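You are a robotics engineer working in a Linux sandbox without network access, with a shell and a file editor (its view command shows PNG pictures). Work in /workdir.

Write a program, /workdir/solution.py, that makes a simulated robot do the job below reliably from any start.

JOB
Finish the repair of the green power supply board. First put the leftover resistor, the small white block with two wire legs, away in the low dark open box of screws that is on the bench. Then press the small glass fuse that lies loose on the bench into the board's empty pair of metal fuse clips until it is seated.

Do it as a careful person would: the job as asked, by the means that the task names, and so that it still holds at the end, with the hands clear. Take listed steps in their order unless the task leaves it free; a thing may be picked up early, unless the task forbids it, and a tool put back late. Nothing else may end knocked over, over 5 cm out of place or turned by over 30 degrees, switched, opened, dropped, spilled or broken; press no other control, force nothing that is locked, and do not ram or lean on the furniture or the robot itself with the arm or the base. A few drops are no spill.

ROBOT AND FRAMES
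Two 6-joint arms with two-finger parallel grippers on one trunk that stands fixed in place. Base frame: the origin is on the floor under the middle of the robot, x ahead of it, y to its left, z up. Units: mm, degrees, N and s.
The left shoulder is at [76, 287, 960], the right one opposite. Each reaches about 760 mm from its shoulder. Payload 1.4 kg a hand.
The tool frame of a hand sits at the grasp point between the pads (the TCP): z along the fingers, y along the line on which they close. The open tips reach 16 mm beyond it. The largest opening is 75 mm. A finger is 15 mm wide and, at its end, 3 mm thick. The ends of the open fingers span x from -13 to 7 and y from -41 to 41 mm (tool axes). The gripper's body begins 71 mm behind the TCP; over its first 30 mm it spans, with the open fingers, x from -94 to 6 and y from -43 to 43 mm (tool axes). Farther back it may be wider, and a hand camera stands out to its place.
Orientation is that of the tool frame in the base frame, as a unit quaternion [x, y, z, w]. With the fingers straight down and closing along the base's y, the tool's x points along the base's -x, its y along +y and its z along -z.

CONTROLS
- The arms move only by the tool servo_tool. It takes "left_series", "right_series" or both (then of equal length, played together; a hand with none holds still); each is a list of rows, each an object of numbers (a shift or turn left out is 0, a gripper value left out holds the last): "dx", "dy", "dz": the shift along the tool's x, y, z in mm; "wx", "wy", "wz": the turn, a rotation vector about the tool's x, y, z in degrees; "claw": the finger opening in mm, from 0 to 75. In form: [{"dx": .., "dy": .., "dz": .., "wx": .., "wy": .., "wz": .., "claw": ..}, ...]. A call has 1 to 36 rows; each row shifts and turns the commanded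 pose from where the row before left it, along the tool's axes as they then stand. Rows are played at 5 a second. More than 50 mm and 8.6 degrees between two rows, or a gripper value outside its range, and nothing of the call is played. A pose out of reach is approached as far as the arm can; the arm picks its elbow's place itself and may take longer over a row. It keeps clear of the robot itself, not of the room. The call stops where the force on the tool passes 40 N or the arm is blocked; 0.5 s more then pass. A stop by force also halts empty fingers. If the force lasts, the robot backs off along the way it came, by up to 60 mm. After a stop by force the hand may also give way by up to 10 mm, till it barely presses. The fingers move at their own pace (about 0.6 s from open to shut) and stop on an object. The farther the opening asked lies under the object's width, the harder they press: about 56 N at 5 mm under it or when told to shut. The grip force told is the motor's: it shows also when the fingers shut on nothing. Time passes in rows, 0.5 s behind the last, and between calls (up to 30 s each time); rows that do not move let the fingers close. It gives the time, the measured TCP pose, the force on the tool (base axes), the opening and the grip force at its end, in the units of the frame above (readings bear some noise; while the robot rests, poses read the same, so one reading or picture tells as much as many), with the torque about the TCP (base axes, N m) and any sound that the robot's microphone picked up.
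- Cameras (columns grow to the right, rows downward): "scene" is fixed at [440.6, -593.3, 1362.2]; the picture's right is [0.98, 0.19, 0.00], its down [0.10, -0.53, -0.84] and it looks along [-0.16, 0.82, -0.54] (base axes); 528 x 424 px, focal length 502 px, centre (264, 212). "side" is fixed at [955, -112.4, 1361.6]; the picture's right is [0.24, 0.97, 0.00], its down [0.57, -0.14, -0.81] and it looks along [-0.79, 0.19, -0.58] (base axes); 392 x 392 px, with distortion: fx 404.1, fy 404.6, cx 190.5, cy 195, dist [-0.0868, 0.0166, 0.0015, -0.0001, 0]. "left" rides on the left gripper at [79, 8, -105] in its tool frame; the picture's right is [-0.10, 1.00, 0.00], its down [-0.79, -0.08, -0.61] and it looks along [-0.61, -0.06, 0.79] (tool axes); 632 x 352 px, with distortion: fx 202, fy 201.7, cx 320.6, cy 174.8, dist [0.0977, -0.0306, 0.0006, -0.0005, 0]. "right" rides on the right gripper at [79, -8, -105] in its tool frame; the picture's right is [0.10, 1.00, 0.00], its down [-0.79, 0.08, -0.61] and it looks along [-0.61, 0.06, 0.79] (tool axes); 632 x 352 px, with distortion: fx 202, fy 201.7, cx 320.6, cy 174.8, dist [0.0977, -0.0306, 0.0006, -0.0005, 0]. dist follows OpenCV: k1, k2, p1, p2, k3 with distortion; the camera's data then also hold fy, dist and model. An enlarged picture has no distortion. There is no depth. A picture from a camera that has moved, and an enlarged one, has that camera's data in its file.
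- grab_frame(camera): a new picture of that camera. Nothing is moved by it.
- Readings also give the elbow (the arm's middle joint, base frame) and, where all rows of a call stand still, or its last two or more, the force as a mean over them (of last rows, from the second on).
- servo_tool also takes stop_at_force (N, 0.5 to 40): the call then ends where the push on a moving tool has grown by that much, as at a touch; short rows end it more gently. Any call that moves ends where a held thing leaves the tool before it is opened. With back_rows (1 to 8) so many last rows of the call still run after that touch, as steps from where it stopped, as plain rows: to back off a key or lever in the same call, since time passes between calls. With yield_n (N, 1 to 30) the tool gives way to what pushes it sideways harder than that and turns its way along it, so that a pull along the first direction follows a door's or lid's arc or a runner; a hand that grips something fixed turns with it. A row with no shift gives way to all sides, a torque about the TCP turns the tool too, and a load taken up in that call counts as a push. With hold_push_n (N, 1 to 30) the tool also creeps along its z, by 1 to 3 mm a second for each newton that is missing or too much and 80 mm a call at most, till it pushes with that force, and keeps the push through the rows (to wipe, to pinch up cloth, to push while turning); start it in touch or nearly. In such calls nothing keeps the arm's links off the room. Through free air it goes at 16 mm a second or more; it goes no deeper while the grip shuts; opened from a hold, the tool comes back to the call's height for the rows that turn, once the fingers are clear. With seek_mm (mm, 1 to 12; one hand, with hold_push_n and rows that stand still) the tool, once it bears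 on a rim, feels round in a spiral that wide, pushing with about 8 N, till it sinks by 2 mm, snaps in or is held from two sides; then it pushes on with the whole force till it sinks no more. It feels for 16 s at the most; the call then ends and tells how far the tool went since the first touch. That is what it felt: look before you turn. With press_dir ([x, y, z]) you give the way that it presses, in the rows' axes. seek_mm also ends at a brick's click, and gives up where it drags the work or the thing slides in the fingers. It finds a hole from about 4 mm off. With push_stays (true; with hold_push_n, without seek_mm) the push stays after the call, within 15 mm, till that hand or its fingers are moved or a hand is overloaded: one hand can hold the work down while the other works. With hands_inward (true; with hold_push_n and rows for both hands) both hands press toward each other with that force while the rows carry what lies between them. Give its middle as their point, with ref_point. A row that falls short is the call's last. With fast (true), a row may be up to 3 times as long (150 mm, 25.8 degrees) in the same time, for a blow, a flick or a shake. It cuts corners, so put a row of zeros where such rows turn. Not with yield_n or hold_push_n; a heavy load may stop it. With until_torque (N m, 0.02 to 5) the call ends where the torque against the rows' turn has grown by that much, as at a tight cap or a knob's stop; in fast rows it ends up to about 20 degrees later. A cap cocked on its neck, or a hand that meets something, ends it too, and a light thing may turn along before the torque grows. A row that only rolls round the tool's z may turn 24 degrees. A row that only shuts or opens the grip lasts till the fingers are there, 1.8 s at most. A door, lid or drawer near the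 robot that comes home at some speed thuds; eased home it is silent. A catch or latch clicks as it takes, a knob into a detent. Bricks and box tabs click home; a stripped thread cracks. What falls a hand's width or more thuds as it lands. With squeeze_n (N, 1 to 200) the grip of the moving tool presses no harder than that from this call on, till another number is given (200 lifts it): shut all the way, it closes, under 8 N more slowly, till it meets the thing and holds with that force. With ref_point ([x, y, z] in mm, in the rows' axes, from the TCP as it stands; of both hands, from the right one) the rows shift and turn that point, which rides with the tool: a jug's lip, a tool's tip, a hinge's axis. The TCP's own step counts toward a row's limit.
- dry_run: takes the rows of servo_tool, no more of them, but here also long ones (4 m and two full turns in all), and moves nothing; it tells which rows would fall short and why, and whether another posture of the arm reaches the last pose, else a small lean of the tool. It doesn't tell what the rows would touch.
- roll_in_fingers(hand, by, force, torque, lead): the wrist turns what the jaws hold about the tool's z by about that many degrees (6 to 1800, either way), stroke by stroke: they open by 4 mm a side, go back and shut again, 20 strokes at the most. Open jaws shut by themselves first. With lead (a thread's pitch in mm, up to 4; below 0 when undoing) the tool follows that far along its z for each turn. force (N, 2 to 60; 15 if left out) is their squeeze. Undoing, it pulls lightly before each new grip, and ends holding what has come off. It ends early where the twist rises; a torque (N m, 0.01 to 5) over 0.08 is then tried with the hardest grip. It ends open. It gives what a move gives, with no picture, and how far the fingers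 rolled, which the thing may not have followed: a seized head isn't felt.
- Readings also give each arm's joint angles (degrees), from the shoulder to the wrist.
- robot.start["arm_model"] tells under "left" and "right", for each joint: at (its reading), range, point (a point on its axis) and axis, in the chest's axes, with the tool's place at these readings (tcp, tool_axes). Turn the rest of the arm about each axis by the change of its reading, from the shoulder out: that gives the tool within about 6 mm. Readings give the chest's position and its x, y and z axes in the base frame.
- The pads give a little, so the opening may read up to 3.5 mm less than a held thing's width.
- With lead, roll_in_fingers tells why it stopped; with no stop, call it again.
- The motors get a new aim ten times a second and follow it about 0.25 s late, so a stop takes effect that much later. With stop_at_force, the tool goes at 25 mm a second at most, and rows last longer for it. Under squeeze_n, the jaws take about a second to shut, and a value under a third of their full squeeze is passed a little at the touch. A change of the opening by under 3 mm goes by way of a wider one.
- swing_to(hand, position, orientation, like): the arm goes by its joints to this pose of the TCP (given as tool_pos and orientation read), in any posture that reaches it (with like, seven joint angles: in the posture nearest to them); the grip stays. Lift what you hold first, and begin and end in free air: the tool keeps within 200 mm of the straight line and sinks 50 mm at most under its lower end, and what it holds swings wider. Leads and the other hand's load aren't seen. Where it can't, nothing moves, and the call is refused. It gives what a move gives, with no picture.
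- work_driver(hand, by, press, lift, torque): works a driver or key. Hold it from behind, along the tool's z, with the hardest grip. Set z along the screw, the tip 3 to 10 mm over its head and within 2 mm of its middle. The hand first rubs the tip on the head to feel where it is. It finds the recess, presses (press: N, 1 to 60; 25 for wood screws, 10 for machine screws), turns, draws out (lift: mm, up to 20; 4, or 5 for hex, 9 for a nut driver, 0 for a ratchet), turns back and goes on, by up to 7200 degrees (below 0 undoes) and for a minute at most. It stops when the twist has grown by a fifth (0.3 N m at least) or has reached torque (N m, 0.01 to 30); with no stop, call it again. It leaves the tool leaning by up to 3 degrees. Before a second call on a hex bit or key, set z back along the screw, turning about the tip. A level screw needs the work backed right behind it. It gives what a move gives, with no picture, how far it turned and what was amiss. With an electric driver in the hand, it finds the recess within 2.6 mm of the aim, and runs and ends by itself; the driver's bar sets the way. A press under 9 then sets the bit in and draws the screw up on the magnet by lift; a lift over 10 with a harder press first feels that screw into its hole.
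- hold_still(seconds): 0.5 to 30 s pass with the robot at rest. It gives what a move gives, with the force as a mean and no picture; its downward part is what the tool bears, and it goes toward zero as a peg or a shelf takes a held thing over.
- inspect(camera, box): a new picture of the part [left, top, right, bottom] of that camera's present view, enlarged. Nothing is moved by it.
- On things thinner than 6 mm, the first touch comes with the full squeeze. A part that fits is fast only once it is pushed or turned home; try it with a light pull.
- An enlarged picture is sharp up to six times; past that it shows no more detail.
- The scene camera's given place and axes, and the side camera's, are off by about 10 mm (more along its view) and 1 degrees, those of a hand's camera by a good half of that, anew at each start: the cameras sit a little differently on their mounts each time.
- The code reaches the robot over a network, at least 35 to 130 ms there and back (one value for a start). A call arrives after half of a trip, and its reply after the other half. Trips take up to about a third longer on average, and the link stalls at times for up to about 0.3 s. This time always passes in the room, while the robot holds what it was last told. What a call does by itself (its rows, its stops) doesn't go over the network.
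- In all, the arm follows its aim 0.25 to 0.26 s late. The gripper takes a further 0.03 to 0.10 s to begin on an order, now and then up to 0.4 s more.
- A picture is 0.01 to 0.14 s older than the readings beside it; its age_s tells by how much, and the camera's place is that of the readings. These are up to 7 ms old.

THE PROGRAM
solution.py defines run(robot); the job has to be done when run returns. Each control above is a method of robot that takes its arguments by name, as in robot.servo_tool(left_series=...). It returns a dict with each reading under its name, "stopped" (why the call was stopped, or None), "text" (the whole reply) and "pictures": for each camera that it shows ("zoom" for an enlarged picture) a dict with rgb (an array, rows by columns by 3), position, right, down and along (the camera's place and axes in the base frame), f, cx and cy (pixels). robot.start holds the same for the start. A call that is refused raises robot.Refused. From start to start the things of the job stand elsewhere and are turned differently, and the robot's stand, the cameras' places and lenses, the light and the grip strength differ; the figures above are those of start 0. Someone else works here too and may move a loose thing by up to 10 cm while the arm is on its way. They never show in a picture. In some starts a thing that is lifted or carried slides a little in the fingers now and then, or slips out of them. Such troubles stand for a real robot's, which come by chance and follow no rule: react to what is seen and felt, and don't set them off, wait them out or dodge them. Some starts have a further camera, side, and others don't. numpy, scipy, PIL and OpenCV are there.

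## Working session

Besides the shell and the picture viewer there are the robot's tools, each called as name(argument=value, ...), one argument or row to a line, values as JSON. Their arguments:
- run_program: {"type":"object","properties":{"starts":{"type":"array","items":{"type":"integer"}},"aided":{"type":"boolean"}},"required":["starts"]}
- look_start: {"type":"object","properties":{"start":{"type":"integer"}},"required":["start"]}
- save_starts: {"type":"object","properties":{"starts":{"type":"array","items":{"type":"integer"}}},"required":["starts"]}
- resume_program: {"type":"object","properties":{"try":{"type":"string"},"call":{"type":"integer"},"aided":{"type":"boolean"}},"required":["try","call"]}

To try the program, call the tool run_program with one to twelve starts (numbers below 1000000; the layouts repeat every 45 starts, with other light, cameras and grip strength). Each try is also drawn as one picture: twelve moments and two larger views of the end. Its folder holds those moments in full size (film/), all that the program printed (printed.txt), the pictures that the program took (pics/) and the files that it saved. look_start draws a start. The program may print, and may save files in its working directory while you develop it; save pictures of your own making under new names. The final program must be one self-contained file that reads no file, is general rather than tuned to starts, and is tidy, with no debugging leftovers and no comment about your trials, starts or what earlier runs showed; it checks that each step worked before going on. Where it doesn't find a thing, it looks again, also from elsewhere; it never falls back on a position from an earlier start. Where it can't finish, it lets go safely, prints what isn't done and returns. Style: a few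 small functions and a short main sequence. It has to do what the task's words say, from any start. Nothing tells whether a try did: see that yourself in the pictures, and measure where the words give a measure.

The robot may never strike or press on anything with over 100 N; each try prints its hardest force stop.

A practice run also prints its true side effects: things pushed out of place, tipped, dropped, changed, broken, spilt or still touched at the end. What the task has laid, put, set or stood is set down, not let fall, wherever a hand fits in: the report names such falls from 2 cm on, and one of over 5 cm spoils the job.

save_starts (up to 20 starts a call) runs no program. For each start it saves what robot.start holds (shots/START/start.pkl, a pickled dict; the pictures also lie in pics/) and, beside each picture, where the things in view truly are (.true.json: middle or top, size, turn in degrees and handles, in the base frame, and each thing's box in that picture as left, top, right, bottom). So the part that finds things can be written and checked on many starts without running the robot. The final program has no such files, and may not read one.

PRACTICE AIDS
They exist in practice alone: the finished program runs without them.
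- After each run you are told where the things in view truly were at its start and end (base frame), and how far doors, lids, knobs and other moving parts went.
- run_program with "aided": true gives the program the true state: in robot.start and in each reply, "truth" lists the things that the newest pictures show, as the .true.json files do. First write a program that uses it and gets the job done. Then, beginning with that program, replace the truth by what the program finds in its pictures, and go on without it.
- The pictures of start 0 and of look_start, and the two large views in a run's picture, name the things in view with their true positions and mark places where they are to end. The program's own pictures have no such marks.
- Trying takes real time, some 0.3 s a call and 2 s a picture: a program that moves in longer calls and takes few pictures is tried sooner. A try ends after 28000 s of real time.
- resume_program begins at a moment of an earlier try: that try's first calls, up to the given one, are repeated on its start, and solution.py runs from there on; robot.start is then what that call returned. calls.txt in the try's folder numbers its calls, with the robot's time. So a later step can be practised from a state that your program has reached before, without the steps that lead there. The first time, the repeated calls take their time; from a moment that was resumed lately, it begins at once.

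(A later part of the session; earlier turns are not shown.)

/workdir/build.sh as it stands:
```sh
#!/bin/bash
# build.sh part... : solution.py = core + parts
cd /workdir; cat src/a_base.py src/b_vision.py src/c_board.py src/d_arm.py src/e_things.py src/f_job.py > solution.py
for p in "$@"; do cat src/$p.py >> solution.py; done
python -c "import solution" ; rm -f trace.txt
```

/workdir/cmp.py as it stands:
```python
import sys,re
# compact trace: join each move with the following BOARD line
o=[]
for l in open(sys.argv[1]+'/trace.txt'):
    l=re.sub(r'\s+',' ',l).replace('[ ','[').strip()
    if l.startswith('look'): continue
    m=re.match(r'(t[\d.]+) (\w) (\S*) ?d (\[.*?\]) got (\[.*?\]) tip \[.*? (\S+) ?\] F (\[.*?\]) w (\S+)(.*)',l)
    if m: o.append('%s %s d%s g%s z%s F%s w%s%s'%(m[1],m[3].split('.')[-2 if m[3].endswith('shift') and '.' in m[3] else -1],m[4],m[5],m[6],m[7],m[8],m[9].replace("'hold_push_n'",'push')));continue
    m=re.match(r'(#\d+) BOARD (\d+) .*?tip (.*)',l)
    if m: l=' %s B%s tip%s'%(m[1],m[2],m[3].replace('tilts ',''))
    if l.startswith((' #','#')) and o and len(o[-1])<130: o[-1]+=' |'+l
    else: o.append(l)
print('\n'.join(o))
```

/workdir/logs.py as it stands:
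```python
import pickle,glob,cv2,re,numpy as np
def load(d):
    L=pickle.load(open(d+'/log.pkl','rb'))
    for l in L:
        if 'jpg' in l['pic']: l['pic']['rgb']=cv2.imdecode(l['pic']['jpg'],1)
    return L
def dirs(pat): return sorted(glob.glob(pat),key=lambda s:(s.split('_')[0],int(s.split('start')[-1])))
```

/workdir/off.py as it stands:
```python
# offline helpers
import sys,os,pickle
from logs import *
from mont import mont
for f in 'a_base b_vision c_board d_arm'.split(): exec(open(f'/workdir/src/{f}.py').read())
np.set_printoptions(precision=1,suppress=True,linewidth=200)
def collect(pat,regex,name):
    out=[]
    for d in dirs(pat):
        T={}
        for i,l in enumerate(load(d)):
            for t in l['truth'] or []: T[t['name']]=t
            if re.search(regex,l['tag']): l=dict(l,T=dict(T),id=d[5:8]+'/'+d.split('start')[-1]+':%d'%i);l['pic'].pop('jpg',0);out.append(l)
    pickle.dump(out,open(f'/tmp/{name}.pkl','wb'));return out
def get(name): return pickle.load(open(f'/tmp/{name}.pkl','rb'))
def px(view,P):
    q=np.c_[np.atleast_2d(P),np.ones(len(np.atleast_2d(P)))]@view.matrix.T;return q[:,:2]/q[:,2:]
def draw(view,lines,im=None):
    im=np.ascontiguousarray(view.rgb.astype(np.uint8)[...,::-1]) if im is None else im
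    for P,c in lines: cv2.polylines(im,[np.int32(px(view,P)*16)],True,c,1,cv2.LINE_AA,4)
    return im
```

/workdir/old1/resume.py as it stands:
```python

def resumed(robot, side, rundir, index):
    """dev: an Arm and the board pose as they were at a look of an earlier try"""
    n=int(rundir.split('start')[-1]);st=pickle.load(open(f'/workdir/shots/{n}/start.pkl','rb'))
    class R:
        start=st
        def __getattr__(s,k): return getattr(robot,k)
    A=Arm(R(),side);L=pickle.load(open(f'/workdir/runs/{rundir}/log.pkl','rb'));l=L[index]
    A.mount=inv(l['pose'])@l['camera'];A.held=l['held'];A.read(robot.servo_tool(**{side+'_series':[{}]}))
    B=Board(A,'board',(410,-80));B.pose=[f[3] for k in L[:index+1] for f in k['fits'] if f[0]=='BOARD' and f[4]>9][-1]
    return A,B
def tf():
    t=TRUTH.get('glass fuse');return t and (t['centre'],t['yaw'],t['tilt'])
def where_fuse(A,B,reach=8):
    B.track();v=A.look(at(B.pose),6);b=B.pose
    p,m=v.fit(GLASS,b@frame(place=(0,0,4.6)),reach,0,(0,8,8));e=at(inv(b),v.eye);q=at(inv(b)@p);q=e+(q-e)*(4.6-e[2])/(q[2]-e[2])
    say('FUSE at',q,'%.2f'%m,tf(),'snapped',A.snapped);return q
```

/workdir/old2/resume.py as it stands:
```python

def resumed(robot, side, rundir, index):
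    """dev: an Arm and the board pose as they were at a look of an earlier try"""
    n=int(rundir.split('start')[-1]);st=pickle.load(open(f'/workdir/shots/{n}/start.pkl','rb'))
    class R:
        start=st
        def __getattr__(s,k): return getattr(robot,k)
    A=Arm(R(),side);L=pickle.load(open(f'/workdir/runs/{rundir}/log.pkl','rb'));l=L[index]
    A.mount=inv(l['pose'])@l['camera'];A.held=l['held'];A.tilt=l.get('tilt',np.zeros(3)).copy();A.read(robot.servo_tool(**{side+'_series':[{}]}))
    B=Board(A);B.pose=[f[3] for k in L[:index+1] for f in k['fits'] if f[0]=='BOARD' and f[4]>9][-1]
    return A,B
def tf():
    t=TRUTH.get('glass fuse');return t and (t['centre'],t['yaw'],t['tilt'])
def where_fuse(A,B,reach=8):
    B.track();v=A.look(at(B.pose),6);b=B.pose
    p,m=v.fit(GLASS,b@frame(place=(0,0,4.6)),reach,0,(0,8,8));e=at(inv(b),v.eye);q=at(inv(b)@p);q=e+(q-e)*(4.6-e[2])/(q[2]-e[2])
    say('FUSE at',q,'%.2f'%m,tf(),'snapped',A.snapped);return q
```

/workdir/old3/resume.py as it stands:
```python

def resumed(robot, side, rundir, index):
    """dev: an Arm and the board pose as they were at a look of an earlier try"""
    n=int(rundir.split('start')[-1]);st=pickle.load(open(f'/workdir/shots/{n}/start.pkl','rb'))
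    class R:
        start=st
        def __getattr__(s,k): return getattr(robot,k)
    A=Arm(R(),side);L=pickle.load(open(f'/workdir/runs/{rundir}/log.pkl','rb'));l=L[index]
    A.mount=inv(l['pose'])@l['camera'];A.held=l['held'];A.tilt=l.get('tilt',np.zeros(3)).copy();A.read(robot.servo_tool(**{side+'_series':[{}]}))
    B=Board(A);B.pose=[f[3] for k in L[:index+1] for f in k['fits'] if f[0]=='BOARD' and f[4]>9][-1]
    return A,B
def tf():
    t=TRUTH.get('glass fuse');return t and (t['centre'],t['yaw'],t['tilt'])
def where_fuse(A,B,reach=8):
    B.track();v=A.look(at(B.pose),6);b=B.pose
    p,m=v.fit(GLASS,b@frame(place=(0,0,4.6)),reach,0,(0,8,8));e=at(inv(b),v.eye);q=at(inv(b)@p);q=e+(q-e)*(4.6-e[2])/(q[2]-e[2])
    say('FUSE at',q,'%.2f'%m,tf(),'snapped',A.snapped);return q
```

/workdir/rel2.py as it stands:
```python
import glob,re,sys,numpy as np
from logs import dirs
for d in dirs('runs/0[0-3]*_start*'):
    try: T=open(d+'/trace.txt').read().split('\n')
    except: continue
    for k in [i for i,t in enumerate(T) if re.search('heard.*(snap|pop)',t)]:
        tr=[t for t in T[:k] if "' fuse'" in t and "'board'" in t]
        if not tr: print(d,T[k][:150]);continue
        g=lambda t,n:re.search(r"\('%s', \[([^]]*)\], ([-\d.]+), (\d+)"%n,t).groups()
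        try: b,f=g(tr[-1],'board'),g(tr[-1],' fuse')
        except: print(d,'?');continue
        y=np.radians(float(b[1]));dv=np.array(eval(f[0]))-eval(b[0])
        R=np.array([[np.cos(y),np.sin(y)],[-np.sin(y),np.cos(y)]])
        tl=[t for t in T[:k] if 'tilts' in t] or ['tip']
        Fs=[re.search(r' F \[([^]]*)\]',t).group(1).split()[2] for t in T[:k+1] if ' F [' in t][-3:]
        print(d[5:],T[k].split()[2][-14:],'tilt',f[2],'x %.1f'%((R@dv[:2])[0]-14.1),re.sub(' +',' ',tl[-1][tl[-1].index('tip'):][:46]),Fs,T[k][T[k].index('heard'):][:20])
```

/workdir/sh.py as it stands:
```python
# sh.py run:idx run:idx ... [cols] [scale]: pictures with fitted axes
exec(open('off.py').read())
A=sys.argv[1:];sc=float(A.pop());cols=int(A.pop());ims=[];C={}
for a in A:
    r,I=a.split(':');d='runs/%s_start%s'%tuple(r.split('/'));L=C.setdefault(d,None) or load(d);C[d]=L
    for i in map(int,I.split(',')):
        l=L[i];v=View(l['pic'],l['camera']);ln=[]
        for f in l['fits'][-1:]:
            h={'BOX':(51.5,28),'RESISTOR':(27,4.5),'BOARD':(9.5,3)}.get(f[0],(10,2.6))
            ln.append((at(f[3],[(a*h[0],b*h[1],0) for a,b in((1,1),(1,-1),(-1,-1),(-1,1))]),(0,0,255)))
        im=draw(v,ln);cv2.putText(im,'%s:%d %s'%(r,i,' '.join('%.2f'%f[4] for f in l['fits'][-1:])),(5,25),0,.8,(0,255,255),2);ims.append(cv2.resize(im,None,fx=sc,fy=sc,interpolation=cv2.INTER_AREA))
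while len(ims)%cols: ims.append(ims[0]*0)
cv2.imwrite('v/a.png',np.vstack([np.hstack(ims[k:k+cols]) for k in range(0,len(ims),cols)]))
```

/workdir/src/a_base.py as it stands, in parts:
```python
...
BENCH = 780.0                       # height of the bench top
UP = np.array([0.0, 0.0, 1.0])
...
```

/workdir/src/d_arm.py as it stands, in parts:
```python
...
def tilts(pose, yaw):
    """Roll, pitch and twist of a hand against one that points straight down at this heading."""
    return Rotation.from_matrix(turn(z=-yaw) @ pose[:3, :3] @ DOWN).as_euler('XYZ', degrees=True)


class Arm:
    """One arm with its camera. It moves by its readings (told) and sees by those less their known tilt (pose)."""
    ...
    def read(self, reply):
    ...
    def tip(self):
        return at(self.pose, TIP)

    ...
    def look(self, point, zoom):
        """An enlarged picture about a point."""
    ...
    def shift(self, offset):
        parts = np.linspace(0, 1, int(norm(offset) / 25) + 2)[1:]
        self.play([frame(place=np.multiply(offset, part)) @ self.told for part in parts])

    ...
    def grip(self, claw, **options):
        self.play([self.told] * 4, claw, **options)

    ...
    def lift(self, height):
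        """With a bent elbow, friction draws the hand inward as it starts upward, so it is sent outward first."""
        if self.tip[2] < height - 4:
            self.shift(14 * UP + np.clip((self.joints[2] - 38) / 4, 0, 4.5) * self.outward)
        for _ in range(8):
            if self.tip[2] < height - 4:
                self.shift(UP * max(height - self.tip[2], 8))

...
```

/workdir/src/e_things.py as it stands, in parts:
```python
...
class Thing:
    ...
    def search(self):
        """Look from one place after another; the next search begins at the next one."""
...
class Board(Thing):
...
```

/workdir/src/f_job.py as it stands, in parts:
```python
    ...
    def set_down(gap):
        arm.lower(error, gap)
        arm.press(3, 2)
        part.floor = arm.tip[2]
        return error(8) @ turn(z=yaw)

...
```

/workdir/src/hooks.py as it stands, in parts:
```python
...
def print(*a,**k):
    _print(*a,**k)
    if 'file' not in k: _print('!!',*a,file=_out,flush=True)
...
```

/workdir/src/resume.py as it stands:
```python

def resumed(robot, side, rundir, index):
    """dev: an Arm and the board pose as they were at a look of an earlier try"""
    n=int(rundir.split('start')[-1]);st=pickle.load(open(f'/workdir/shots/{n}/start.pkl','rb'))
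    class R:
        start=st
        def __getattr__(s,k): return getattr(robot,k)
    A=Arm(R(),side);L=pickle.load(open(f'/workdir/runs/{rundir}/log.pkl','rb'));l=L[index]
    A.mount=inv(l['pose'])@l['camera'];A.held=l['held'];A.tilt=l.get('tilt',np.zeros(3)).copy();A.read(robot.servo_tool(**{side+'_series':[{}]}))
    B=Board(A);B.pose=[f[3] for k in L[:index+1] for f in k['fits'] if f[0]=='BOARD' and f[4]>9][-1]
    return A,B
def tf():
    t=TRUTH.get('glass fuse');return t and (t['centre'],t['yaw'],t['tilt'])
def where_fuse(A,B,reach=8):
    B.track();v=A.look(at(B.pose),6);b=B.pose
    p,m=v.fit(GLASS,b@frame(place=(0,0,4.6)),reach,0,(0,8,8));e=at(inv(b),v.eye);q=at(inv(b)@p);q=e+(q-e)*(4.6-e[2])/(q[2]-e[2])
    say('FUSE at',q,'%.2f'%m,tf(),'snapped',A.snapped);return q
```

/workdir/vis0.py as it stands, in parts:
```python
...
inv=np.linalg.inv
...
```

```bash
cd /workdir; cat > pk2.py <<'EOF'
import re,sys,numpy as np
from logs import dirs
for pat in sys.argv[1:]:
  for d in dirs(pat):
    T=[re.sub(r'\s+',' ',l).replace('[ ','[') for l in open(d+'/trace.txt')]
    for i,l in enumerate(T):
        if re.match(r't[\d.]+ r \S*pick_up\S*grip',l) and "'squeeze_n': 4" in l:
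            g=re.search(r'got (\[.*?\]) tip (\[.*?\]) F (\[.*?\]) w (\S+)',l).groups()
            pr=[t for t in T[:i] if re.match(r't[\d.]+ r',t)][-1];p=re.search(r'got (\[.*?\]) tip (\[.*?\]) F (\[.*?\]) w (\S+)',pr).groups()
            fit=[t for t in T[:i] if 'GLASS' in t][-1];y=re.search(r'yaw (\S+)',fit)[1]
            lk=[t for t in T[:i] if t.startswith(' look')][-1];pt=re.search(r'(\[.*?\])',lk)[1]
            nx=[t for t in T[i:] if "' fuse'" in t][:1];tl=re.search(r"' fuse', \[[^]]*\], ([-\d.]+), (\d+)",nx[0]).groups() if nx else ''
            h=[t for t in T[i:] if 'GLASS' in t or 'FUSE' in t][:1]
            print(d[5:],'tip',p[1],'F',p[2],'| close',g[0],'F',g[2].split()[-1],'w',g[3],'yaw',y,tl,h and h[0][h[0].index('tool'):].strip())
EOF
python pk2.py 'runs/035_*' 'runs/036_*' 'runs/050_*'
```

```text
035_start1 tip [486.3 -186.2 778.2] F [-0.8 -0.9 5.8] | close [-3.2 -0.2 -0.2] F 6.3] w 5.0 yaw 85.8 ('-124.0', '16') tool [4.5 0.2 14. ]
035_start2 tip [388. -136.2 777. ] F [-1.9 -1. 6.3] | close [-4.4 -0.4 -0.7] F 7.2] w 4.6 yaw -91.8 ('-147.0', '6') tool [3.3 0.1 14.7]
035_start3 tip [437.8 -134.3 779.7] F [0.3 -0.5 6.6] | close [-2.5 -0. 0.3] F 7.3] w 5.0 yaw -91.4 ('146.0', '10') tool [4.8 0.2 14. ]
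035_start4 tip [387.9 -235.5 780.1] F [-0.1 -0.4 6.9] | close [-4.6 -0.3 0.1] F 6.1] w 4.7 yaw 88.3 ('158.0', '1') tool [3.3 0. 13.2]
035_start23 tip [438.4 -181.9 779.5] F [-0.2 -1.2 6.7] | close [-4.6 -0.6 -0.4] F 7.3] w 4.8 yaw 89.9 ('-98.0', '9') tool [3.4 0.2 14.3]
035_start25 tip [436.8 -238. 781. ] F [-2.6 -0.6 5.6] | close [-2.7 -0.3 -0.2] F 6.9] w 4.9 yaw -94.8 ('-87.0', '14') tool [2.8 -0.7 14. ]
035_start28 tip [490.3 -234. 780.7] F [-0.9 -0.3 5.6] | close [0.2 0.1 0.1] F 4.8] w 4.6 yaw 89.8 ('170.0', '5') tool [3.8 0.1 14.9]
035_start34 tip [489.9 -128.5 782.5] F [2.4 -0.2 6.4] | close [-3.6 -0.6 -0.8] F 6.3] w 5.0 yaw 89.3 ('-71.0', '15') tool [3.6 0.2 14.7]
036_start1 tip [485.5 -184.6 778.3] F [-0.2 -0.9 6. ] | close [-3.1 -1.2 0. ] F 5.1] w 4.5 yaw 85.5 ('-124.0', '16') tool [5.5 0.1 14.3]
036_start13 tip [490.7 -181.3 777.5] F [-0.8 -0.9 5.6] | close [-1. -0.2 -0.7] F 5.8] w 4.6 yaw 90.4 ('-91.0', '2') tool [4.3 0.1 14.7]
036_start14 tip [441.5 -179. 779.1] F [-1.1 -0.5 6. ] | close [-0.6 0. -0.2] F 5.4] w 4.8 yaw 91.5 ('164.0', '1') tool [4.4 0.1 14.6]
036_start15 tip [489.9 -131.1 781.2] F [2.2 1.1 6.4] | close [-2.2 0.2 -0.3] F 5.4] w 4.7 yaw 89.1 ('170.0', '3') tool [4.1 0.1 13.8]
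036_start16 tip [386.7 -131.6 783.8] F [-0.2 -1.2 6.6] | close [-3.8 -0.4 -0.5] F 7.6] w 4.9 yaw 85.9 ('-104.0', '4') tool [2.4 0. 14. ]
036_start17 tip [442.6 -133.4 777.7] F [0.1 -0.1 5.7] | close [1.7 1.2 -0.4] F 5.4] w 4.6 yaw -89.1 ('-158.0', '1') tool [5.3 0.1 14.5]
036_start18 tip [440.4 -179.5 782.3] F [-0.6 0.1 5.8] | close [-2.8 0.2 -0.8] F 6.7] w 5.0 yaw -92.1 ('170.0', '2') tool [3. 0.1 14.6]
036_start19 tip [439.4 -182.3 777.6] F [0.1 0. 5.6] | close [1.2 -0.4 -0.2] F ] w 4.6 yaw -90.0 ('172.0', '1') tool [4.8 0.1 14.3]
036_start20 tip [443. -179. 781.6] F [-0.9 0.2 6.2] | close [-2.2 -1. -0.6] F 6.1] w 5.0 yaw -89.2 ('-176.0', '1') tool [4.3 -0. 14.6]
036_start21 tip [394.6 -180.3 779.6] F [-1.5 0.2 6.9] | close [1.4 0.4 -0.1] F 6.6] w 4.8 yaw 92.4 ('-110.0', '2') tool [3. 0.1 13.9]
036_start22 tip [441.9 -229.3 779.2] F [-0.6 -2.5 7.1] | close [-2.2 0.4 -0.2] F 5.3] w 4.8 yaw -87.8 ('-140.0', '4') tool [4.6 -0. 14.6]
036_start24 tip [442. -180.5 779.9] F [-0.4 0. 6.5] | close [-4. -0.4 -0.4] F 6.8] w 4.8 yaw 91.6 ('-166.0', '2') tool [3.9 0.1 13.7]
050_start0 tip [439.7 -183.3 781.6] F [-0.3 0.5 7. ] | close [2.7 1.5 4.3] F ] w 0.0 yaw 87.0 ('-95.0', '90') tool [40.9 -77. 207.3]
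050_start0 tip [436.3 -181.5 782. ] F [-2.3 -0.1 5.7] | close [-3.4 0.6 -0.3] F 7.2] w 4.9 yaw 82.8 ('-140.0', '90') tool [3.7 -0. 14.2]
050_start1 tip [487. -185.1 778.4] F [0.7 -0.8 4.8] | close [-3.1 -0.3 -0.6] F 7.5] w 4.8 yaw 86.3 ('-125.0', '14') tool [4.3 0.2 14. ]
050_start5 tip [435.1 -134. 781.9] F [-0.6 -0.7 6.8] | close [-4.2 0.2 -0.2] F 5.7] w 4.8 yaw 85.1 ('161.0', '2') tool [2.2 -0. 14.1]
050_start6 tip [393.8 -177.7 779.5] F [-1.1 -1.4 5.8] | close [-2.2 -0.4 -0.4] F 5.7] w 4.9 yaw 93.7 ('164.0', '10') tool [3.7 0.2 15.6]
050_start7 tip [391.1 -179.6 779.7] F [0.3 -0.7 6.7] | close [-2.6 -1. -0.1] F 7.7] w 4.6 yaw -88.7 ('-68.0', '11') tool [4. 0.2 14.4]
050_start8 tip [493.5 -123.8 783.4] F [-0.2 -0.4 5.4] | close [1. 0.3 -0. ] F 4.5] w 4.8 yaw -88.9 ('-89.0', '0') tool [3.7 0.1 14.6]
050_start9 tip [491.4 -181.9 777.6] F [0.1 -0.7 5.7] | close [-1.3 -0.8 -0.3] F 6.6] w 4.8 yaw -88.5 ('-94.0', '1') tool [4.6 0.1 14.4]
050_start10 tip [439.2 -127.5 784.9] F [-1.4 -1.1 5.4] | close [-1.1 -0.9 -0.4] F 5.1] w 4.5 yaw -91.9 ('-128.0', '1') tool [3.5 0.1 15.2]
050_start11 tip [393.8 -179.6 780.5] F [-1.3 0.6 6.9] | close [4.9 1.5 0.4] F 3.7] w 4.6 yaw -87.0 ('-54.0', '1') tool [3.5 0.1 14. ]
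050_start12 tip [442.1 -180.3 779.8] F [-1.3 -0.2 5.9] | close [-0. 0.5 -0.3] F 5.1] w 4.6 yaw -87.9 ('-82.0', '15') tool [4.6 0.1 15. ]
050_start16 tip [387.8 -130.6 783.8] F [1.1 -0.6 6.5] | close [-3.8 -0.3 -0.4] F ] w 4.8 yaw 84.8 ('-104.0', '4') tool [2.3 0.1 13.9]
050_start26 tip [442.2 -181.2 778.7] F [-0.9 0.1 6.4] | close [-1.3 -0.4 -0.7] F 6.4] w 4.8 yaw -86.9 ('-160.0', '1') tool [4.1 0. 14.9]
```

```bash
cd /workdir; grep -n -E " 11[3-8]\.[0-9]" runs/050_start0/calls.txt | cut -c1-140; cat > src/x9.py <<'EOF'

def resumed(robot, side, rundir, index):
    n=int(rundir.split('start')[-1]);st=pickle.load(open(f'/workdir/shots/{n}/start.pkl','rb'))
    class R:
        start=st
        def __getattr__(s,k): return getattr(robot,k)
    A=Arm(R(),side);L=pickle.load(open(f'/workdir/runs/{rundir}/log.pkl','rb'));l=L[index]
    A.mount=inv(l['pose'])@l['camera'];A.held=l['held'];A.tilt=l.get('tilt',np.zeros(3)).copy();A.read(robot.servo_tool(**{side+'_series':[{}]}))
    A.bare_spot=np.array([440,A.out*430,BENCH])
    B=Board(A);B.pose=([None]+[f[3] for k in L[:index+1] for f in k['fits'] if f[0]=='BOARD' and f[4]>9])[-1]
    return A,B
def tf():
    t=TRUTH.get('glass fuse');return t and (t['centre'],t['yaw'],t['tilt'])
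EOF
cp src/x9.py src/resume.py; cat > src/x9.py <<'EOF'

def _run(robot):
    A,B=resumed(robot,'right','050_start0',72);p0=A.tip
    def show(k): A.look(A.tip,6);print(k,A.tip-p0,A.F,A.opening,tf(),tilts(A.pose,A.yaw))
    show(0)
    for k in range(3):
        A.shift(2.5*UP);show(1)
    A.grip(0,squeeze_n=4);show(2)
    A.grip(0,squeeze_n=20);show(2)
    A.lift(A.tip[2]+25);show(3)
EOF
./build.sh hooks resume x9
```

```text
158:158 114.4 s servo_tool
159:159 114.5 s inspect
160:160 116.7 s servo_tool
161:161 118.0 s servo_tool
```

resume_program(
  try="050_start0",
  call=159,
  aided=true,
)

```text
start 0: the program ran to its end; ended at 124 s after 16 calls; force stops 0; side effects: fuse is still touched; picture: runs/051_start0/film.png
truly, at the start (base frame, mm): power resistor middle [359.0, 149.0, 784.0], turned 105.0 degrees; box of wood screws middle [457.0, 226.0, 806.0], turned -160.0 degrees; power supply board middle [459.0, -29.0, 813.0], turned 40.0 degrees; fan rotor middle [455.0, -25.0, 797.0], turned to -0.0 degrees (shut 0.0, open 360.0); glass fuse middle [440.0, -180.0, 783.0], turned -90.0 degrees; board wire middle [563.0, -7.0, 792.0]; board wire middle [565.0, -16.0, 792.0]
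truly, at the end (base frame, mm): power resistor middle [456.0, 225.0, 787.0], turned -159.0 degrees; box of wood screws middle [457.0, 226.0, 806.0], turned -160.0 degrees; power supply board middle [459.0, -29.0, 813.0], turned 40.0 degrees; glass fuse middle [440.0, -180.0, 811.0], turned -89.0 degrees; fan rotor middle [455.0, -25.0, 797.0], turned to -0.0 degrees (shut 0.0, open 360.0); board wire middle [565.0, -16.0, 792.0]; board wire middle [563.0, -7.0, 792.0]; right bench drawer middle [531.0, -375.0, 666.0], slid to 0.0 (shut 0.0, open 300.0); air gun hose middle [727.0, -106.0, 811.0]; iron cord middle [752.0, -211.0, 788.0]; mobile phone middle [740.0, -475.0, 784.0], turned -165.0 degrees; iron heat knob middle [851.0, -58.0, 848.0], turned to 0.0 degrees (shut 0.0, open 270.0); air flow knob middle [834.0, -11.0, 848.0], turned to 135.0 degrees (shut 0.0, open 270.0); air heat knob middle [816.0, 36.0, 848.0], turned to 0.0 degrees (shut 0.0, open 270.0); iron switch middle [850.0, -26.0, 809.0], turned to -12.0 degrees (shut -12.0, open 12.0); air switch middle [836.0, 11.0, 809.0], turned to -12.0 degrees (shut -12.0, open 12.0)
truly, parts that move: fan rotor turns from 0 (shut) to 360 (open) degrees: -0 at the start, -0 to -0 on the way, -0 at the end; right bench drawer slides from 0 (shut) to 300 (open) mm: 0 at the start, 0 to 0 on the way, 0 at the end; left bench drawer slides from 0 (shut) to 300 (open) mm: 0 at the start, 0 to 0 on the way, 0 at the end; air flow knob turns from 0 (shut) to 270 (open) degrees: 135 at the start, 135 to 135 on the way, 135 at the end; iron heat knob turns from 0 (shut) to 270 (open) degrees: 0 at the start, 0 to 0 on the way, 0 at the end; air heat knob turns from 0 (shut) to 270 (open) degrees: 0 at the start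, 0 to 0 on the way, 0 at the end; iron switch turns from -12 (shut) to 12 (open) degrees: -12 at the start, -12 to -12 on the way, -12 at the end; air switch turns from -12 (shut) to 12 (open) degrees: -12 at the start, -12 to -12 on the way, -12 at the end
0 [-0.5  0.1 -0. ] [-1.   0.2  6.2] 14.1 ([440.0, -180.0, 783.0], -90.0, 0) [ -1.4 -23.3  -0.6]
1 [-0.6  0.5  0.2] [-1.  -0.8  4.7] 14.1 ([440.0, -180.0, 783.0], -90.0, 0) [ -1.4 -23.3  -0.6]
1 [-0.6  0.5  0.4] [-1.  -0.1  3.1] 13.9 ([440.0, -180.0, 783.0], -90.0, 0) [ -1.4 -23.3  -0.6]
1 [-0.6  0.2  0.5] [-2.   0.2  2.6] 13.9 ([440.0, -180.0, 783.0], -90.0, 0) [ -1.4 -23.3  -0.6]
2 [-0.8  0.4  0.4] [-1.6  0.6  1. ] 4.6 ([440.0, -180.0, 783.0], -89.0, 2) [ -1.3 -23.4  -0.5]
2 [-0.9  0.1  0.3] [-2.6  0.4  1.5] 4.2 ([440.0, -180.0, 783.0], -89.0, 2) [ -1.3 -23.4  -0.5]
3 [-0.9  0.5 29. ] [-0.2 -0.5 -3.6] 4.2 ([440.0, -180.0, 811.0], -89.0, 1) [  0.3 -23.    0.1]
```

```bash
cd /workdir; cat > ab.py <<'EOF'
import re,sys,numpy as np
from logs import dirs
for pat in sys.argv[1:]:
  for d in dirs(pat):
    T=[re.sub(r'\s+',' ',l).replace('[ ','[').replace(' ]',']') for l in open(d+'/trace.txt') if re.match(r't[\d.]+ [rl]',l)]
    o=d[5:]
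    for side in 'lr':
      for i,l in enumerate(T):
        if re.match(r't[\d.]+ %s \S*set_down.press'%side,l):
            g=lambda t:[eval(x.replace(' ',',')) for x in re.search(r'got (\[.*?\]) tip (\[.*?\]) F (\[.*?\])',t).groups()]
            a,b=g(l),g(T[i+1]);o+=' | %s r%3.0f F%.1f up %.1f F%.1f'%(side,np.hypot(a[1][0]-60,abs(a[1][1])-300),a[2][2],b[0][2],b[2][2]);break
    print(o)
EOF
python ab.py 'runs/036_*' 'runs/050_*'
```

```text
036_start1 | l r421 F5.3 up 3.5 F-0.7 | r r441 F5.3 up 2.7 F0.5
036_start13 | l r409 F5.4 up 5.0 F-0.3 | r r446 F7.1 up 3.9 F-0.3
036_start14 | l r366 F4.8 up 3.1 F0.6 | r r399 F6.1 up 3.7 F0.5
036_start15 | l r424 F5.2 up 4.8 F0.8 | r r462 F5.3 up 2.4 F0.9
036_start16 | l r267 F6.1 up 3.6 F-3.1 | r r371 F6.2 up 2.7 F-0.3
036_start17 | l r386 F6.9 up 4.0 F0.7 | r r416 F5.3 up 3.9 F0.6
036_start18 | l r407 F6.5 up 4.2 F-0.5 | r r399 F5.7 up 3.2 F0.1
036_start19 | l r354 F6.2 up 3.8 F-0.3 | r r398 F5.4 up 3.8 F0.0
036_start20 | l r355 F6.6 up 2.3 F0.3 | r r402 F5.9 up 3.0 F-0.9
036_start21 | l r271 F6.1 up 3.5 F-1.4 | r r356 F5.6 up 3.0 F-2.7
036_start22 | l r347 F6.8 up 4.2 F-0.7 | r r390 F5.5 up 4.8 F0.2
036_start24 | l r381 F5.7 up 4.2 F-0.4 | r r401 F5.7 up 4.2 F0.0
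050_start0 | l r331 F7.0 up 2.6 F-2.3 | r r399 F6.1 up 4.3 F0.2
050_start1 | l r422 F5.4 up 3.8 F-1.1 | r r441 F4.6 up 4.5 F0.3
050_start5 | l r306 F5.8 up 4.2 F-0.9 | r r413 F5.8 up 3.2 F-0.8
050_start6 | l r269 F6.6 up 4.3 F-2.1 | r r355 F7.0 up 3.6 F-0.5
050_start7 | l r299 F6.8 up 3.5 F-2.5 | r r352 F6.3 up 3.1 F-0.3
050_start8 | l r384 F6.1 up 2.5 F0.6 | r r470 F5.9 up 3.4 F1.2
050_start9 | l r488 F5.3 up 0.5 F0.0 | r r447 F5.6 up 4.5 F0.5
050_start10 | l r426 F6.4 up 4.9 F0.8 | r r420 F6.8 up 2.8 F1.0
050_start11 | l r325 F6.5 up 3.4 F-0.7 | r r355 F5.5 up 3.4 F-1.1
050_start12 | l r369 F5.6 up 4.5 F-0.3 | r r402 F5.7 up 3.9 F-1.5
050_start16 | l r268 F6.2 up 2.9 F-2.5 | r r370 F6.4 up 4.3 F-1.7
050_start26 | l r368 F6.5 up 5.4 F-0.9 | r r400 F5.4 up 1.9 F1.0
```

```bash
cd /workdir; cat moved.py; python moved.py 'runs/050_*' | cut -c1-220; grep -l "INSPECT HEARD" runs/0[3-5]*/trace.txt; for d in runs/050_*; do echo $d $(grep -c "measure_held_r" $d/trace.txt) $(grep -c "stroke" $d/trace.txt) $(grep -h "heard" $d/trace.txt | sed -E 's/^(t[0-9.]+ . [^ ]*).*(heard.*)/\1 \2/' | cut -c1-90); done
```

```text
import glob,re,sys,numpy as np
from logs import *
from numpy.linalg import inv,norm
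for pat in sys.argv[1:]:
  for d in dirs(pat):
    L=load(d);last={};out=[];H={}
    for i,l in enumerate(L):
        for t in l['truth']:
            n=t['name'].split()[-1];c=np.array(t['centre'])
            held=l['held'] is not None and n==('resistor' if l['cam']=='left' else 'fuse')
            if held:
                H.setdefault(n,[]).append((inv(l['pose'])@np.r_[c,1])[:3]);last.pop(n,0)
                continue
            if n in last and norm(c-last[n])>4 and not(n in('resistor','fuse') and (c[2]>786 or last[n][2]>786)): out.append('%s %s moved %.0f'%(l['tag'][-22:],n,norm(c-last[n])))
            last[n]=c
    print(d[5:],out,{n:np.round(np.abs(np.diff(h,axis=0)).max(0),1).tolist() for n,h in H.items() if len(h)>1})
050_start0 [] {'resistor': [1.3, 2.2, 0.9], 'fuse': [5.4, 1.6, 5.4]}
050_start1 [] {'resistor': [12.6, 20.6, 19.8], 'fuse': [4.9, 2.0, 1.0]}
050_start5 [] {'resistor': [0.7, 1.0, 0.6], 'fuse': [0.9, 1.2, 1.5]}
050_start6 [] {'resistor': [2.7, 0.6, 0.9], 'fuse': [1.7, 1.9, 1.5]}
050_start7 [] {'resistor': [0.5, 0.7, 0.9], 'fuse': [1.9, 1.0, 1.9]}
050_start8 [] {'resistor': [1.2, 1.0, 0.8], 'fuse': [2.4, 1.3, 0.9]}
050_start9 [] {'resistor': [1.9, 0.7, 1.1], 'fuse': [1.4, 1.0, 1.2]}
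050_start10 [] {'resistor': [0.7, 1.4, 1.1], 'fuse': [0.9, 2.2, 0.8]}
050_start11 ['ck_up.approach.track_l screws moved 65'] {'resistor': [2.5, 1.6, 0.8], 'fuse': [2.1, 0.7, 1.0]}
050_start12 [] {'resistor': [0.7, 1.0, 0.6], 'fuse': [1.4, 1.1, 1.2]}
050_start16 [] {'resistor': [0.5, 0.7, 0.8], 'fuse': [0.9, 1.1, 0.4]}
050_start26 [] {'resistor': [1.1, 1.2, 0.9], 'fuse': [0.5, 1.3, 0.9]}
runs/050_start0 31 2
runs/050_start1 2 1 t207.0 r press_home.stroke heard: snap
runs/050_start10 1 1 t167.1 r press_home.stroke heard: snap
runs/050_start11 1 1 t175.3 r press_home.stroke heard: snap
runs/050_start12 1 1 t188.0 r press_home.stroke heard: snap
runs/050_start16 1 1 t164.3 r press_home.stroke heard: snap
runs/050_start26 1 1 t181.5 r press_home.stroke heard: snap
runs/050_start5 2 1 t220.2 r press_home.stroke heard: snap
runs/050_start6 1 1 t155.4 r press_home.stroke heard: snap
runs/050_start7 2 1 t184.3 r press_home.stroke heard: snap
runs/050_start8 1 1 t189.3 r press_home.stroke heard: snap
runs/050_start9 1 1 t174.0 r press_home.stroke heard: snap
```

```bash
cd /workdir; python cmp.py runs/050_start1 > v/t1.txt; grep -B4 -A3 '!! Try' v/t1.txt | cut -c1-200; python rel2.py 'runs/050_*' 2>&1 | cut -c1-200
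```

```text
t56.4 go d[-10.1 4.2 -62.5] g[-10.4 2. -62.9] z866.9 F[5.8 -0.2 1.8] w8.5 |#35 BOX 0.66 [578.7 190. 829.4] yaw 102.9 moved [15.1 -9.3 -2.6] tool [4.3 12.8 56. ]
#36 BOX 0.67 [579.1 189.5 828.9] yaw 102.5 moved [1.2 -2.9 -3.1] tool [3.7 13.2 56.5]
t57.6 lower d[8.3 -1.5 -9.9] g[3.3 -1.1 -16.9] z849.9 F[-0.6 0.5 -0.4] w8.5 |#37 BOX 0.62 [565.4 191.2 814.1] yaw 101.9 moved [-12.8 -1.2 -17.9] tool [7.5 -1.6 51.5]
t58.7 lower d[-2.8 8. -5.3] g[3.6 3.5 2.9] z851.3 F[-4.7 0.4 -1.1] w8.5 |#38 BOX 0.37 [575.6 215.4 846.6] yaw 105.1 moved [13. 7.7 14.6] tool [18.1 7. 19.2]
!! Trying again, as the box is not where it was.
t60.0 go d[-1.1 0.8 47.3] g[-4.5 2.4 26.2] z878.8 F[0.1 -0.1 -1.7] w8.5
t60.8 go d[-0.6 0.6 21.2] g[0.4 1.3 26.1] z904.9 F[-3.7 -0.9 -2.3] w8.5
t63.6 go d[-92.6 -55.6 64.6] g[-92.4 -55. 65.5] z970.8 F[3.1 0. -0.2] w8.5 |#40 BOX 0.39 [551.6 212.4 813.6] yaw 14.0 moved [-12.4 10.4 -18.4] tool [-43.4 68.8 183.1]
--
t152.0 lower d[-1.7 -1.4 -4.4] g[-3.4 -2.5 -12.1] z820.9 F[-0.7 0.2 0.8] w4.2 | #96 B13 tip[-1.1 0.7 9.4] [-5.6 -40.5 0. ] fuse [-0.2 1.2 12.5] [0.9 8.5]
t153.1 lower d[0.6 -0.4 -3. ] g[0.5 -0.5 -1.5] z819.9 F[1.2 0.5 0.9] w4.2 | #97 B12 tip[-0.5 0.3 8.4] [-5.8 -40.7 0. ] fuse [0.4 0.8 11.6] [0.9 8.7]
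t154.2 lower d[0.2 -0.5 -3. ] g[0.9 -1. -1.9] z818.3 F[7.4 4.2 0.6] w4.2 | #98 B11 tip[-0.5 -0.7 6.4] [-6. -40.8 -0.1] fuse [0.5 -0.2 9.5] [0.9 8.9]
t155.3 lower d[-0.3 -0.2 -3. ] g[0.1 -0.8 -0.5] z817.6 F[-5.7 -2. 2. ] w4.2 | #99 B8 tip[-0.7 -1.1 6.6] [-6.1 -40.8 0. ] fuse [0.3 -0.6 9.7] [1. 8.8]
!! Trying again, as the board is not where it was.
t156.3 lift d[1.2 0.6 14. ] g[0.2 -0.5 8. ] z825.8 F[-7. -2.9 -0.9] w4.2
t157.3 lift d[0. 0. 29.2] g[0.2 -0.1 26.4] z852.2 F[-2.2 0.1 -0.2] w4.2
t158.3 go d[-0.1 -2. 47.3] g[-1.6 -3.3 35.3] z887.9 F[11.2 3.7 0.7] w4.2
runs/019_start0   play t67.5 r 1 d [ 0.1 -0.4 -3. ] got [ 0.1  0.2 -2.9] tip [496.3 -44.  826.2] F [2.7 1.4 3.1] w 0.9 None   heard: snap
runs/019_start0   play t104.5 r 1 d [0. 0. 4.] got [-1.2 -0.7  4.3] tip [493.2 -49.4 827.9] F [-3.8 -1.5 -1.8] w 4.1 None   heard: pop
020_start0 me.lower.shift tilt 0 x 1.1 tip [ 1.6 -0.8 11.1] tilts [ 0.4 -17.2 -0.3] ['0.9', '1.3', '4.6'] heard: snap
020_start3 ess_home.press tilt 0 x -0.3 tip [-0. -0.5 9. ] tilts [ 2. -26.1 0.4] ['0.', '0.2', '5.1'] heard: snap stops so
021_start4 ess_home.press tilt 0 x 2.4 tip [-0.2 -0.8 7.6] tilts [ -1.8 -16.9 0.2] ['1.1', '0.6', '6.5'] heard: snap
021_start5 me.lower.shift tilt 0 x -0.8 tip [ 1.6 0.7 11.9] tilts [ -3.9 -20.5 0.5] ['1.1', '2.5', '3.3'] heard: snap
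021_start8 me.lower.shift tilt 0 x -0.9 tip [ 0.9 -0.7 9.9] tilts [ 4.2 -23.1 0.5] ['1.3', '-0.3', '2.'] heard: snap
021_start9 ess_home.press tilt 1 x 1.0 tip [-0.1 -0.3 7.7] tilts [ -2.2 -20.8 -0.3] ['2.1', '2.', '5.4'] heard: snap
026_start2 me.lower.shift tilt 0 x -0.3 tip [0.8 0.5 9.6] tilts [ -0.1 -23.1 -0.2] ['2.4', '1.9', '4.8'] heard: snap
032_start6 me.lower.shift tilt 0 x 0.3 tip [-0. -2.2 8.9] tilts [ 4.8 -28.7 -0.6] ['-0.8', '1.5', '3.2'] heard: snap
032_start7 me.lower.shift tilt 0 x 1.0 tip [-1.6 -1.3 10.4] tilts [ -7.5 -25.6 0.5] ['-0.3', '1.3', '2.7'] heard: snap
032_start11 me.lower.shift tilt 0 x -0.8 tip [ 2.5 -0.6 8.5] tilts [ 1.9 -23.4 0.4] ['2.5', '1.5', '4.8'] heard: snap
032_start12 me.lower.shift tilt 0 x 0.1 tip [-2.5 0.7 8.1] tilts [ -9.6 -29.9 0.4] ['0.4', '1.', '2.8'] heard: snap
035_start2 ess_home.shift tilt 0 x 1.1 tip [-2.2 -0.5 12.2] tilts [ -0.7 -21.9 0.1] ['-0.2', '1.4', '5.3'] heard: snap
035_start3 ess_home.shift tilt 0 x 0.6 tip [ 2.9 -0.2 10. ] tilts [ 1.2 -24.1 -0.2] ['-1.6', '0.6', '5.1'] heard: snap
035_start4 ess_home.shift tilt 0 x 1.5 tip [-2.8 -0.3 12.5] tilts [ -0.8 -23.4 -0. ] ['1.3', '2.4', '7.6'] heard: snap
035_start23 ess_home.shift tilt 0 x -0.2 tip [-1.3 -0.3 12.6] tilts [ -5. -32.5 0.1] ['-0.5', '0.4', '3.6'] heard: snap
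035_start25 ess_home.shift tilt 0 x 1.4 tip [-2. 1.5 9.6] tilts [ -9.9 -33.3 0.6] ['-0.2', '-0.7', '4.6'] heard: snap
035_start28 me.lower.shift tilt 0 x 1.0 tip [ 2.3 4.1 26.8] tilts [ 0. -25.1 -0.4] ['-1.4', '0.7', '-0.1'] heard: snap
035_start34 ess_home.shift tilt 0 x 0.9 tip [-1.5 -0.2 12.7] tilts [-14.8 -29.5 0.5] ['-0.1', '0.', '4.2'] heard: snap
036_start13 ss_home.stroke tilt 0 x 1.7 tip [ 2.4 1.3 11.7] tilts [ -0.9 -21.9 -0. ] ['2.2', '2.5', '12.'] heard: snap
036_start14 ss_home.stroke tilt 0 x 0.3 tip [-3.3 -1. 11.5] tilts [ 1.5 -24. 0.3] ['3.3', '1.4', '11.9'] heard: snap
036_start15 ss_home.stroke tilt 0 x -0.2 tip [-2.5 -1. 12.3] tilts [ -1.6 -22.5 -0.1] ['0.7', '1.6', '6.6'] heard: snap
036_start17 ss_home.stroke tilt 0 x 1.5 tip [ 1.7 -0.3 12.9] tilts [ -0. -22. -0.2] ['1.5', '-0.2', '4.2'] heard: snap
036_start18 ss_home.stroke tilt 0 x -0.2 tip [ 1.6 -0.8 12.3] tilts [ -0.5 -23.6 -0.1] ['1.3', '1.9', '9.3'] heard: snap
036_start19 ss_home.stroke tilt 0 x -0.8 tip [-2.5 -0.6 10.5] tilts [ -0.4 -22.3 -0.1] ['0.3', '1.1', '5.9'] heard: snap
036_start20 ss_home.stroke tilt 0 x 0.6 tip [ 2.8 -0.1 10.4] tilts [ -0.9 -22.7 -0.4] ['1.7', '0.3', '4.9'] heard: snap
036_start21 me.lower.shift tilt 0 x 0.7 tip [ 1. -2.5 13.8] tilts [ 1.1 -22.5 -0.3] ['-0.2', '1.1', '3.7'] heard: snap
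036_start22 ss_home.stroke tilt 0 x 1.1 tip [ 3.1 -0.1 10.2] tilts [ 0.2 -23.6 -0.5] ['1.', '0.3', '10.1'] heard: snap
036_start24 ss_home.stroke tilt 0 x 0.5 tip [ 2.4 0.3 11.2] tilts [ -0.1 -22.9 -0.3] ['0.9', '0.8', '6.8'] heard: snap
```

```bash
cd /workdir; python sh.py 050/1:36,37,38,45,97,99 2 0.9; sed -n '/t60.8/,/calibr/p' v/t1.txt | grep -v "^#4[01]" | head -24 | cut -c1-190; grep -E "look (3[4-9]|4[0-9]) " runs/050_start1/trace.txt | sed -E "s/ +/ /g; s/\[[^]]*\] [0-9.]+ \[/ /; s/, \('board.*//" | cut -c1-150
```

```text
t60.8 go d[-0.6 0.6 21.2] g[0.4 1.3 26.1] z904.9 F[-3.7 -0.9 -2.3] w8.5
t63.6 go d[-92.6 -55.6 64.6] g[-92.4 -55. 65.5] z970.8 F[3.1 0. -0.2] w8.5 |#40 BOX 0.39 [551.6 212.4 813.6] yaw 14.0 moved [-12.4 10.4 -18.4] tool [-43.4 68.8 183.1]
t67.7 go d[89.6 45.2 -58.4] g[83.6 45.6 -49. ] z921.5 F[-7.6 0.2 -1.9] w8.5 |#42 BOX 0.61 [575. 193.6 830.7] yaw 103.1 moved [10. -1.1 -1.3] tool [28. 7. 105.8]
t68.9 go d[15.6 -1.5 -54.4] g[19.1 -3.9 -53.2] z868.4 F[6.4 -1.9 2. ] w8.5 |#43 BOX 0.66 [578.4 191.6 828.3] yaw 101.5 moved [3.7 -2.9 -3.7] tool [15.6 -3.3 55.4]
#44 BOX 0.65 [578.6 191.7 828.5] yaw 101.1 moved [1. -3.3 -3.5] tool [15.3 -3.1 54.9]
t70.0 lower d[-1. 3.1 -10.3] g[-3.3 3. -17.8] z850.3 F[0.9 -0.6 -0.9] w8.5 |#45 BOX 0.63 [579.5 191.6 827.8] yaw 102.3 moved [1.7 -3.2 -4.2] tool [5.7 2. 40.4]
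t70.9 lower d[1.5 1.7 -5.8] g[1.7 1.5 -0.3] z850.3 F[-2.8 0.9 -1. ] w8.5 |#46 BOX 0.62 [579.5 191.2 827.2] yaw 101.2 moved [1.3 -4.7 -4.8] tool [4. -0.8 41.4]
t71.9 lower d[0.2 0.6 -5.8] g[3.4 -1.4 -1.5] z849. F[8.4 -1.4 1.9] w8.5 |#47 BOX 0.63 [579.1 191. 827.2] yaw 101.4 moved [0.9 -5.4 -4.8] tool [4.8 -5.3 39.6]
t72.8 lower d[-2.3 0.8 -5.5] g[-4.4 0.7 -13. ] z836.3 F[-2. 0.6 -0.3] w8.5 |#48 BOX 0.63 [579.8 192.7 829.3] yaw 102.4 moved [1.9 -3.5 -2.7] tool [-0.6 0.7 26. ]
t73.8 lower d[0.8 -0.1 -3. ] g[-0.1 -0.8 -0.4] z836.1 F[-3. -0.6 -1.1] w8.5 |#49 BOX 0.61 [579.9 192.2 829.2] yaw 102.4 moved [1.1 -3.9 -2.8] tool [-0.9 0.6 26.3]
t74.7 lower d[0.8 -0.3 -3. ] g[1.1 -0.5 -0.5] z836.1 F[-6.3 1.9 0.4] w8.5 |#50 BOX 0.60 [580. 193.1 829.8] yaw 102.4 moved [1. -2.6 -2.2] tool [-0.1 -0.8 25.1]
t75.6 lower d[-0. -0.3 -3. ] g[1.7 -1.3 0. ] z836.4 F[-1.6 0.3 1. ] w8.5 |#51 BOX 0.62 [579.8 191.4 828.4] yaw 101.5 moved [0.6 -4.4 -3.6] tool [-0.1 -3.7 26.6]
t76.5 lower d[-1.8 0.2 -3. ] g[-4.2 -0.3 -9.3] z827.1 F[1.9 -1.5 0.8] w8.5 |#52 BOX 0.59 [579.6 190.4 828.4] yaw 100.9 moved [0.9 -5.6 -3.6] tool [-4.7 0.7 18.5]
t81.7 press d[0. 0. 0.] g[3.4 -0.6 -41.4] z785.8 F[9. -1.7 4.6] w8.5 {push: 3}
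t83.2 grip d[0. 0. 0.] g[1.8 -0.2 -4.1] z781.7 F[0.8 0.1 4.2] w17.5
t84.0 lift d[3.7 -0.7 14. ] g[-1.4 0. 4.2] z785.9 F[-2.6 0.2 0.2] w17.5
t85.3 lift d[0. 0. 72.] g[0.5 0.5 61.9] z847.8 F[13. -2.8 1.5] w17.5
t86.1 lift d[0. 0. 10.2] g[0.5 0.3 16.1] z863.9 F[12. -2.3 1.6] w17.5
t87.2 go d[-1.1 1.2 36.1] g[-4.9 2.1 28.6] z892.4 F[-10.9 1.3 -4.1] w17.5
t90.4 go d[-318.9 197.8 106.3] g[-314.2 197.8 104.4] z997.9 F[5.5 2.8 2.4] w17.5
t92.4 go d[159.7 -30.8 -116.2] g[156.3 -31.1 -114.9] z886.3 F[-7.5 2.1 -0.7] w55.0 |#53 FINGER 0.88 [407.2 -433.4 873.6] yaw -179.6 moved [0.3 -3.3 -12.5] tool [6.8 -3.3 28.5]
#53 FINGER 0.88 [407.2 -433.4 873.8] yaw -179.7 moved [-0.1 0. 0.2] tool [6.8 -3.2 28.4]
t95.6 go d[-28.4 369.6 84.3] g[-25. 371.8 83. ] z968.6 F[-6.8 -4.6 -3.1] w55.0 | #55 B21 tip[-158. 192.3 155.5] [-4.1 -6.5 -51.2]
t98.1 go d[-12.2 -111.9 0.7] g[-11.7 -113.5 -2.9] z966.4 F[6.4 3.2 2.3] w55.0 |#57 FUSE 0.46 [482.4 -190.9 792.2] yaw 86.2 moved [-5.6 -6.9 9.6] tool [-101.3 -15.9 192.6]
 look 34 put_away_resistor.approach.track_l  ('istor', [582.0, 183.0, 944.0], 100.0, 13), ('crews', [579.0, 188.0, 806.0], -82.0, 0)
 look 35 put_away_resistor.approach.track_l  ('istor', [564.0, 190.0, 869.0], 100.0, 5), ('crews', [579.0, 188.0, 806.0], -82.0, 0)
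 look 36 put_away_resistor.lower.track_l  ('istor', [564.0, 190.0, 869.0], 100.0, 5), ('crews', [579.0, 188.0, 806.0], -82.0, 0)
 look 37 put_away_resistor.lower.track_l  ('istor', [579.0, 187.0, 865.0], 100.0, 5), ('crews', [579.0, 188.0, 806.0], -82.0, 0)
 look 38 put_away_resistor.lower.track_l  ('istor', [562.0, 193.0, 847.0], 99.0, 5), ('crews', [579.0, 188.0, 806.0], -82.0, 0)
 look 39 put_away_resistor.locate.search_l  ('istor', [478.0, 147.0, 972.0], 177.0, 5), ('crews', [579.0, 188.0, 806.0], -82.0, 0)
 look 40 locate.search.find_l  ('istor', [478.0, 147.0, 972.0], 177.0, 5), ('crews', [579.0, 188.0, 806.0], -82.0, 0)
 look 41 locate.search.find_l  ('istor', [478.0, 147.0, 972.0], 177.0, 5), ('crews', [579.0, 188.0, 806.0], -82.0, 0)
 look 42 put_away_resistor.approach.track_l  ('istor', [560.0, 186.0, 925.0], 99.0, 8), ('crews', [579.0, 188.0, 806.0], -82.0, 0)
 look 43 put_away_resistor.approach.track_l  ('istor', [578.0, 182.0, 871.0], 100.0, 7), ('crews', [579.0, 188.0, 806.0], -82.0, 0)
 look 44 put_away_resistor.lower.track_l  ('istor', [578.0, 182.0, 871.0], 100.0, 7), ('crews', [579.0, 188.0, 806.0], -82.0, 0)
 look 45 put_away_resistor.lower.track_l  ('istor', [575.0, 186.0, 853.0], 100.0, 6), ('crews', [579.0, 188.0, 806.0], -82.0, 0)
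 look 46 put_away_resistor.lower.track_l  ('istor', [577.0, 188.0, 853.0], 100.0, 7), ('crews', [579.0, 188.0, 806.0], -82.0, 0)
 look 47 put_away_resistor.lower.track_l  ('istor', [582.0, 188.0, 852.0], 100.0, 8), ('crews', [579.0, 188.0, 806.0], -82.0, 0)
 look 48 put_away_resistor.lower.track_l  ('istor', [578.0, 189.0, 840.0], 100.0, 7), ('crews', [579.0, 188.0, 806.0], -82.0, 0)
 look 49 put_away_resistor.lower.track_l  ('istor', [578.0, 189.0, 840.0], 100.0, 7), ('crews', [579.0, 188.0, 806.0], -82.0, 0)
```

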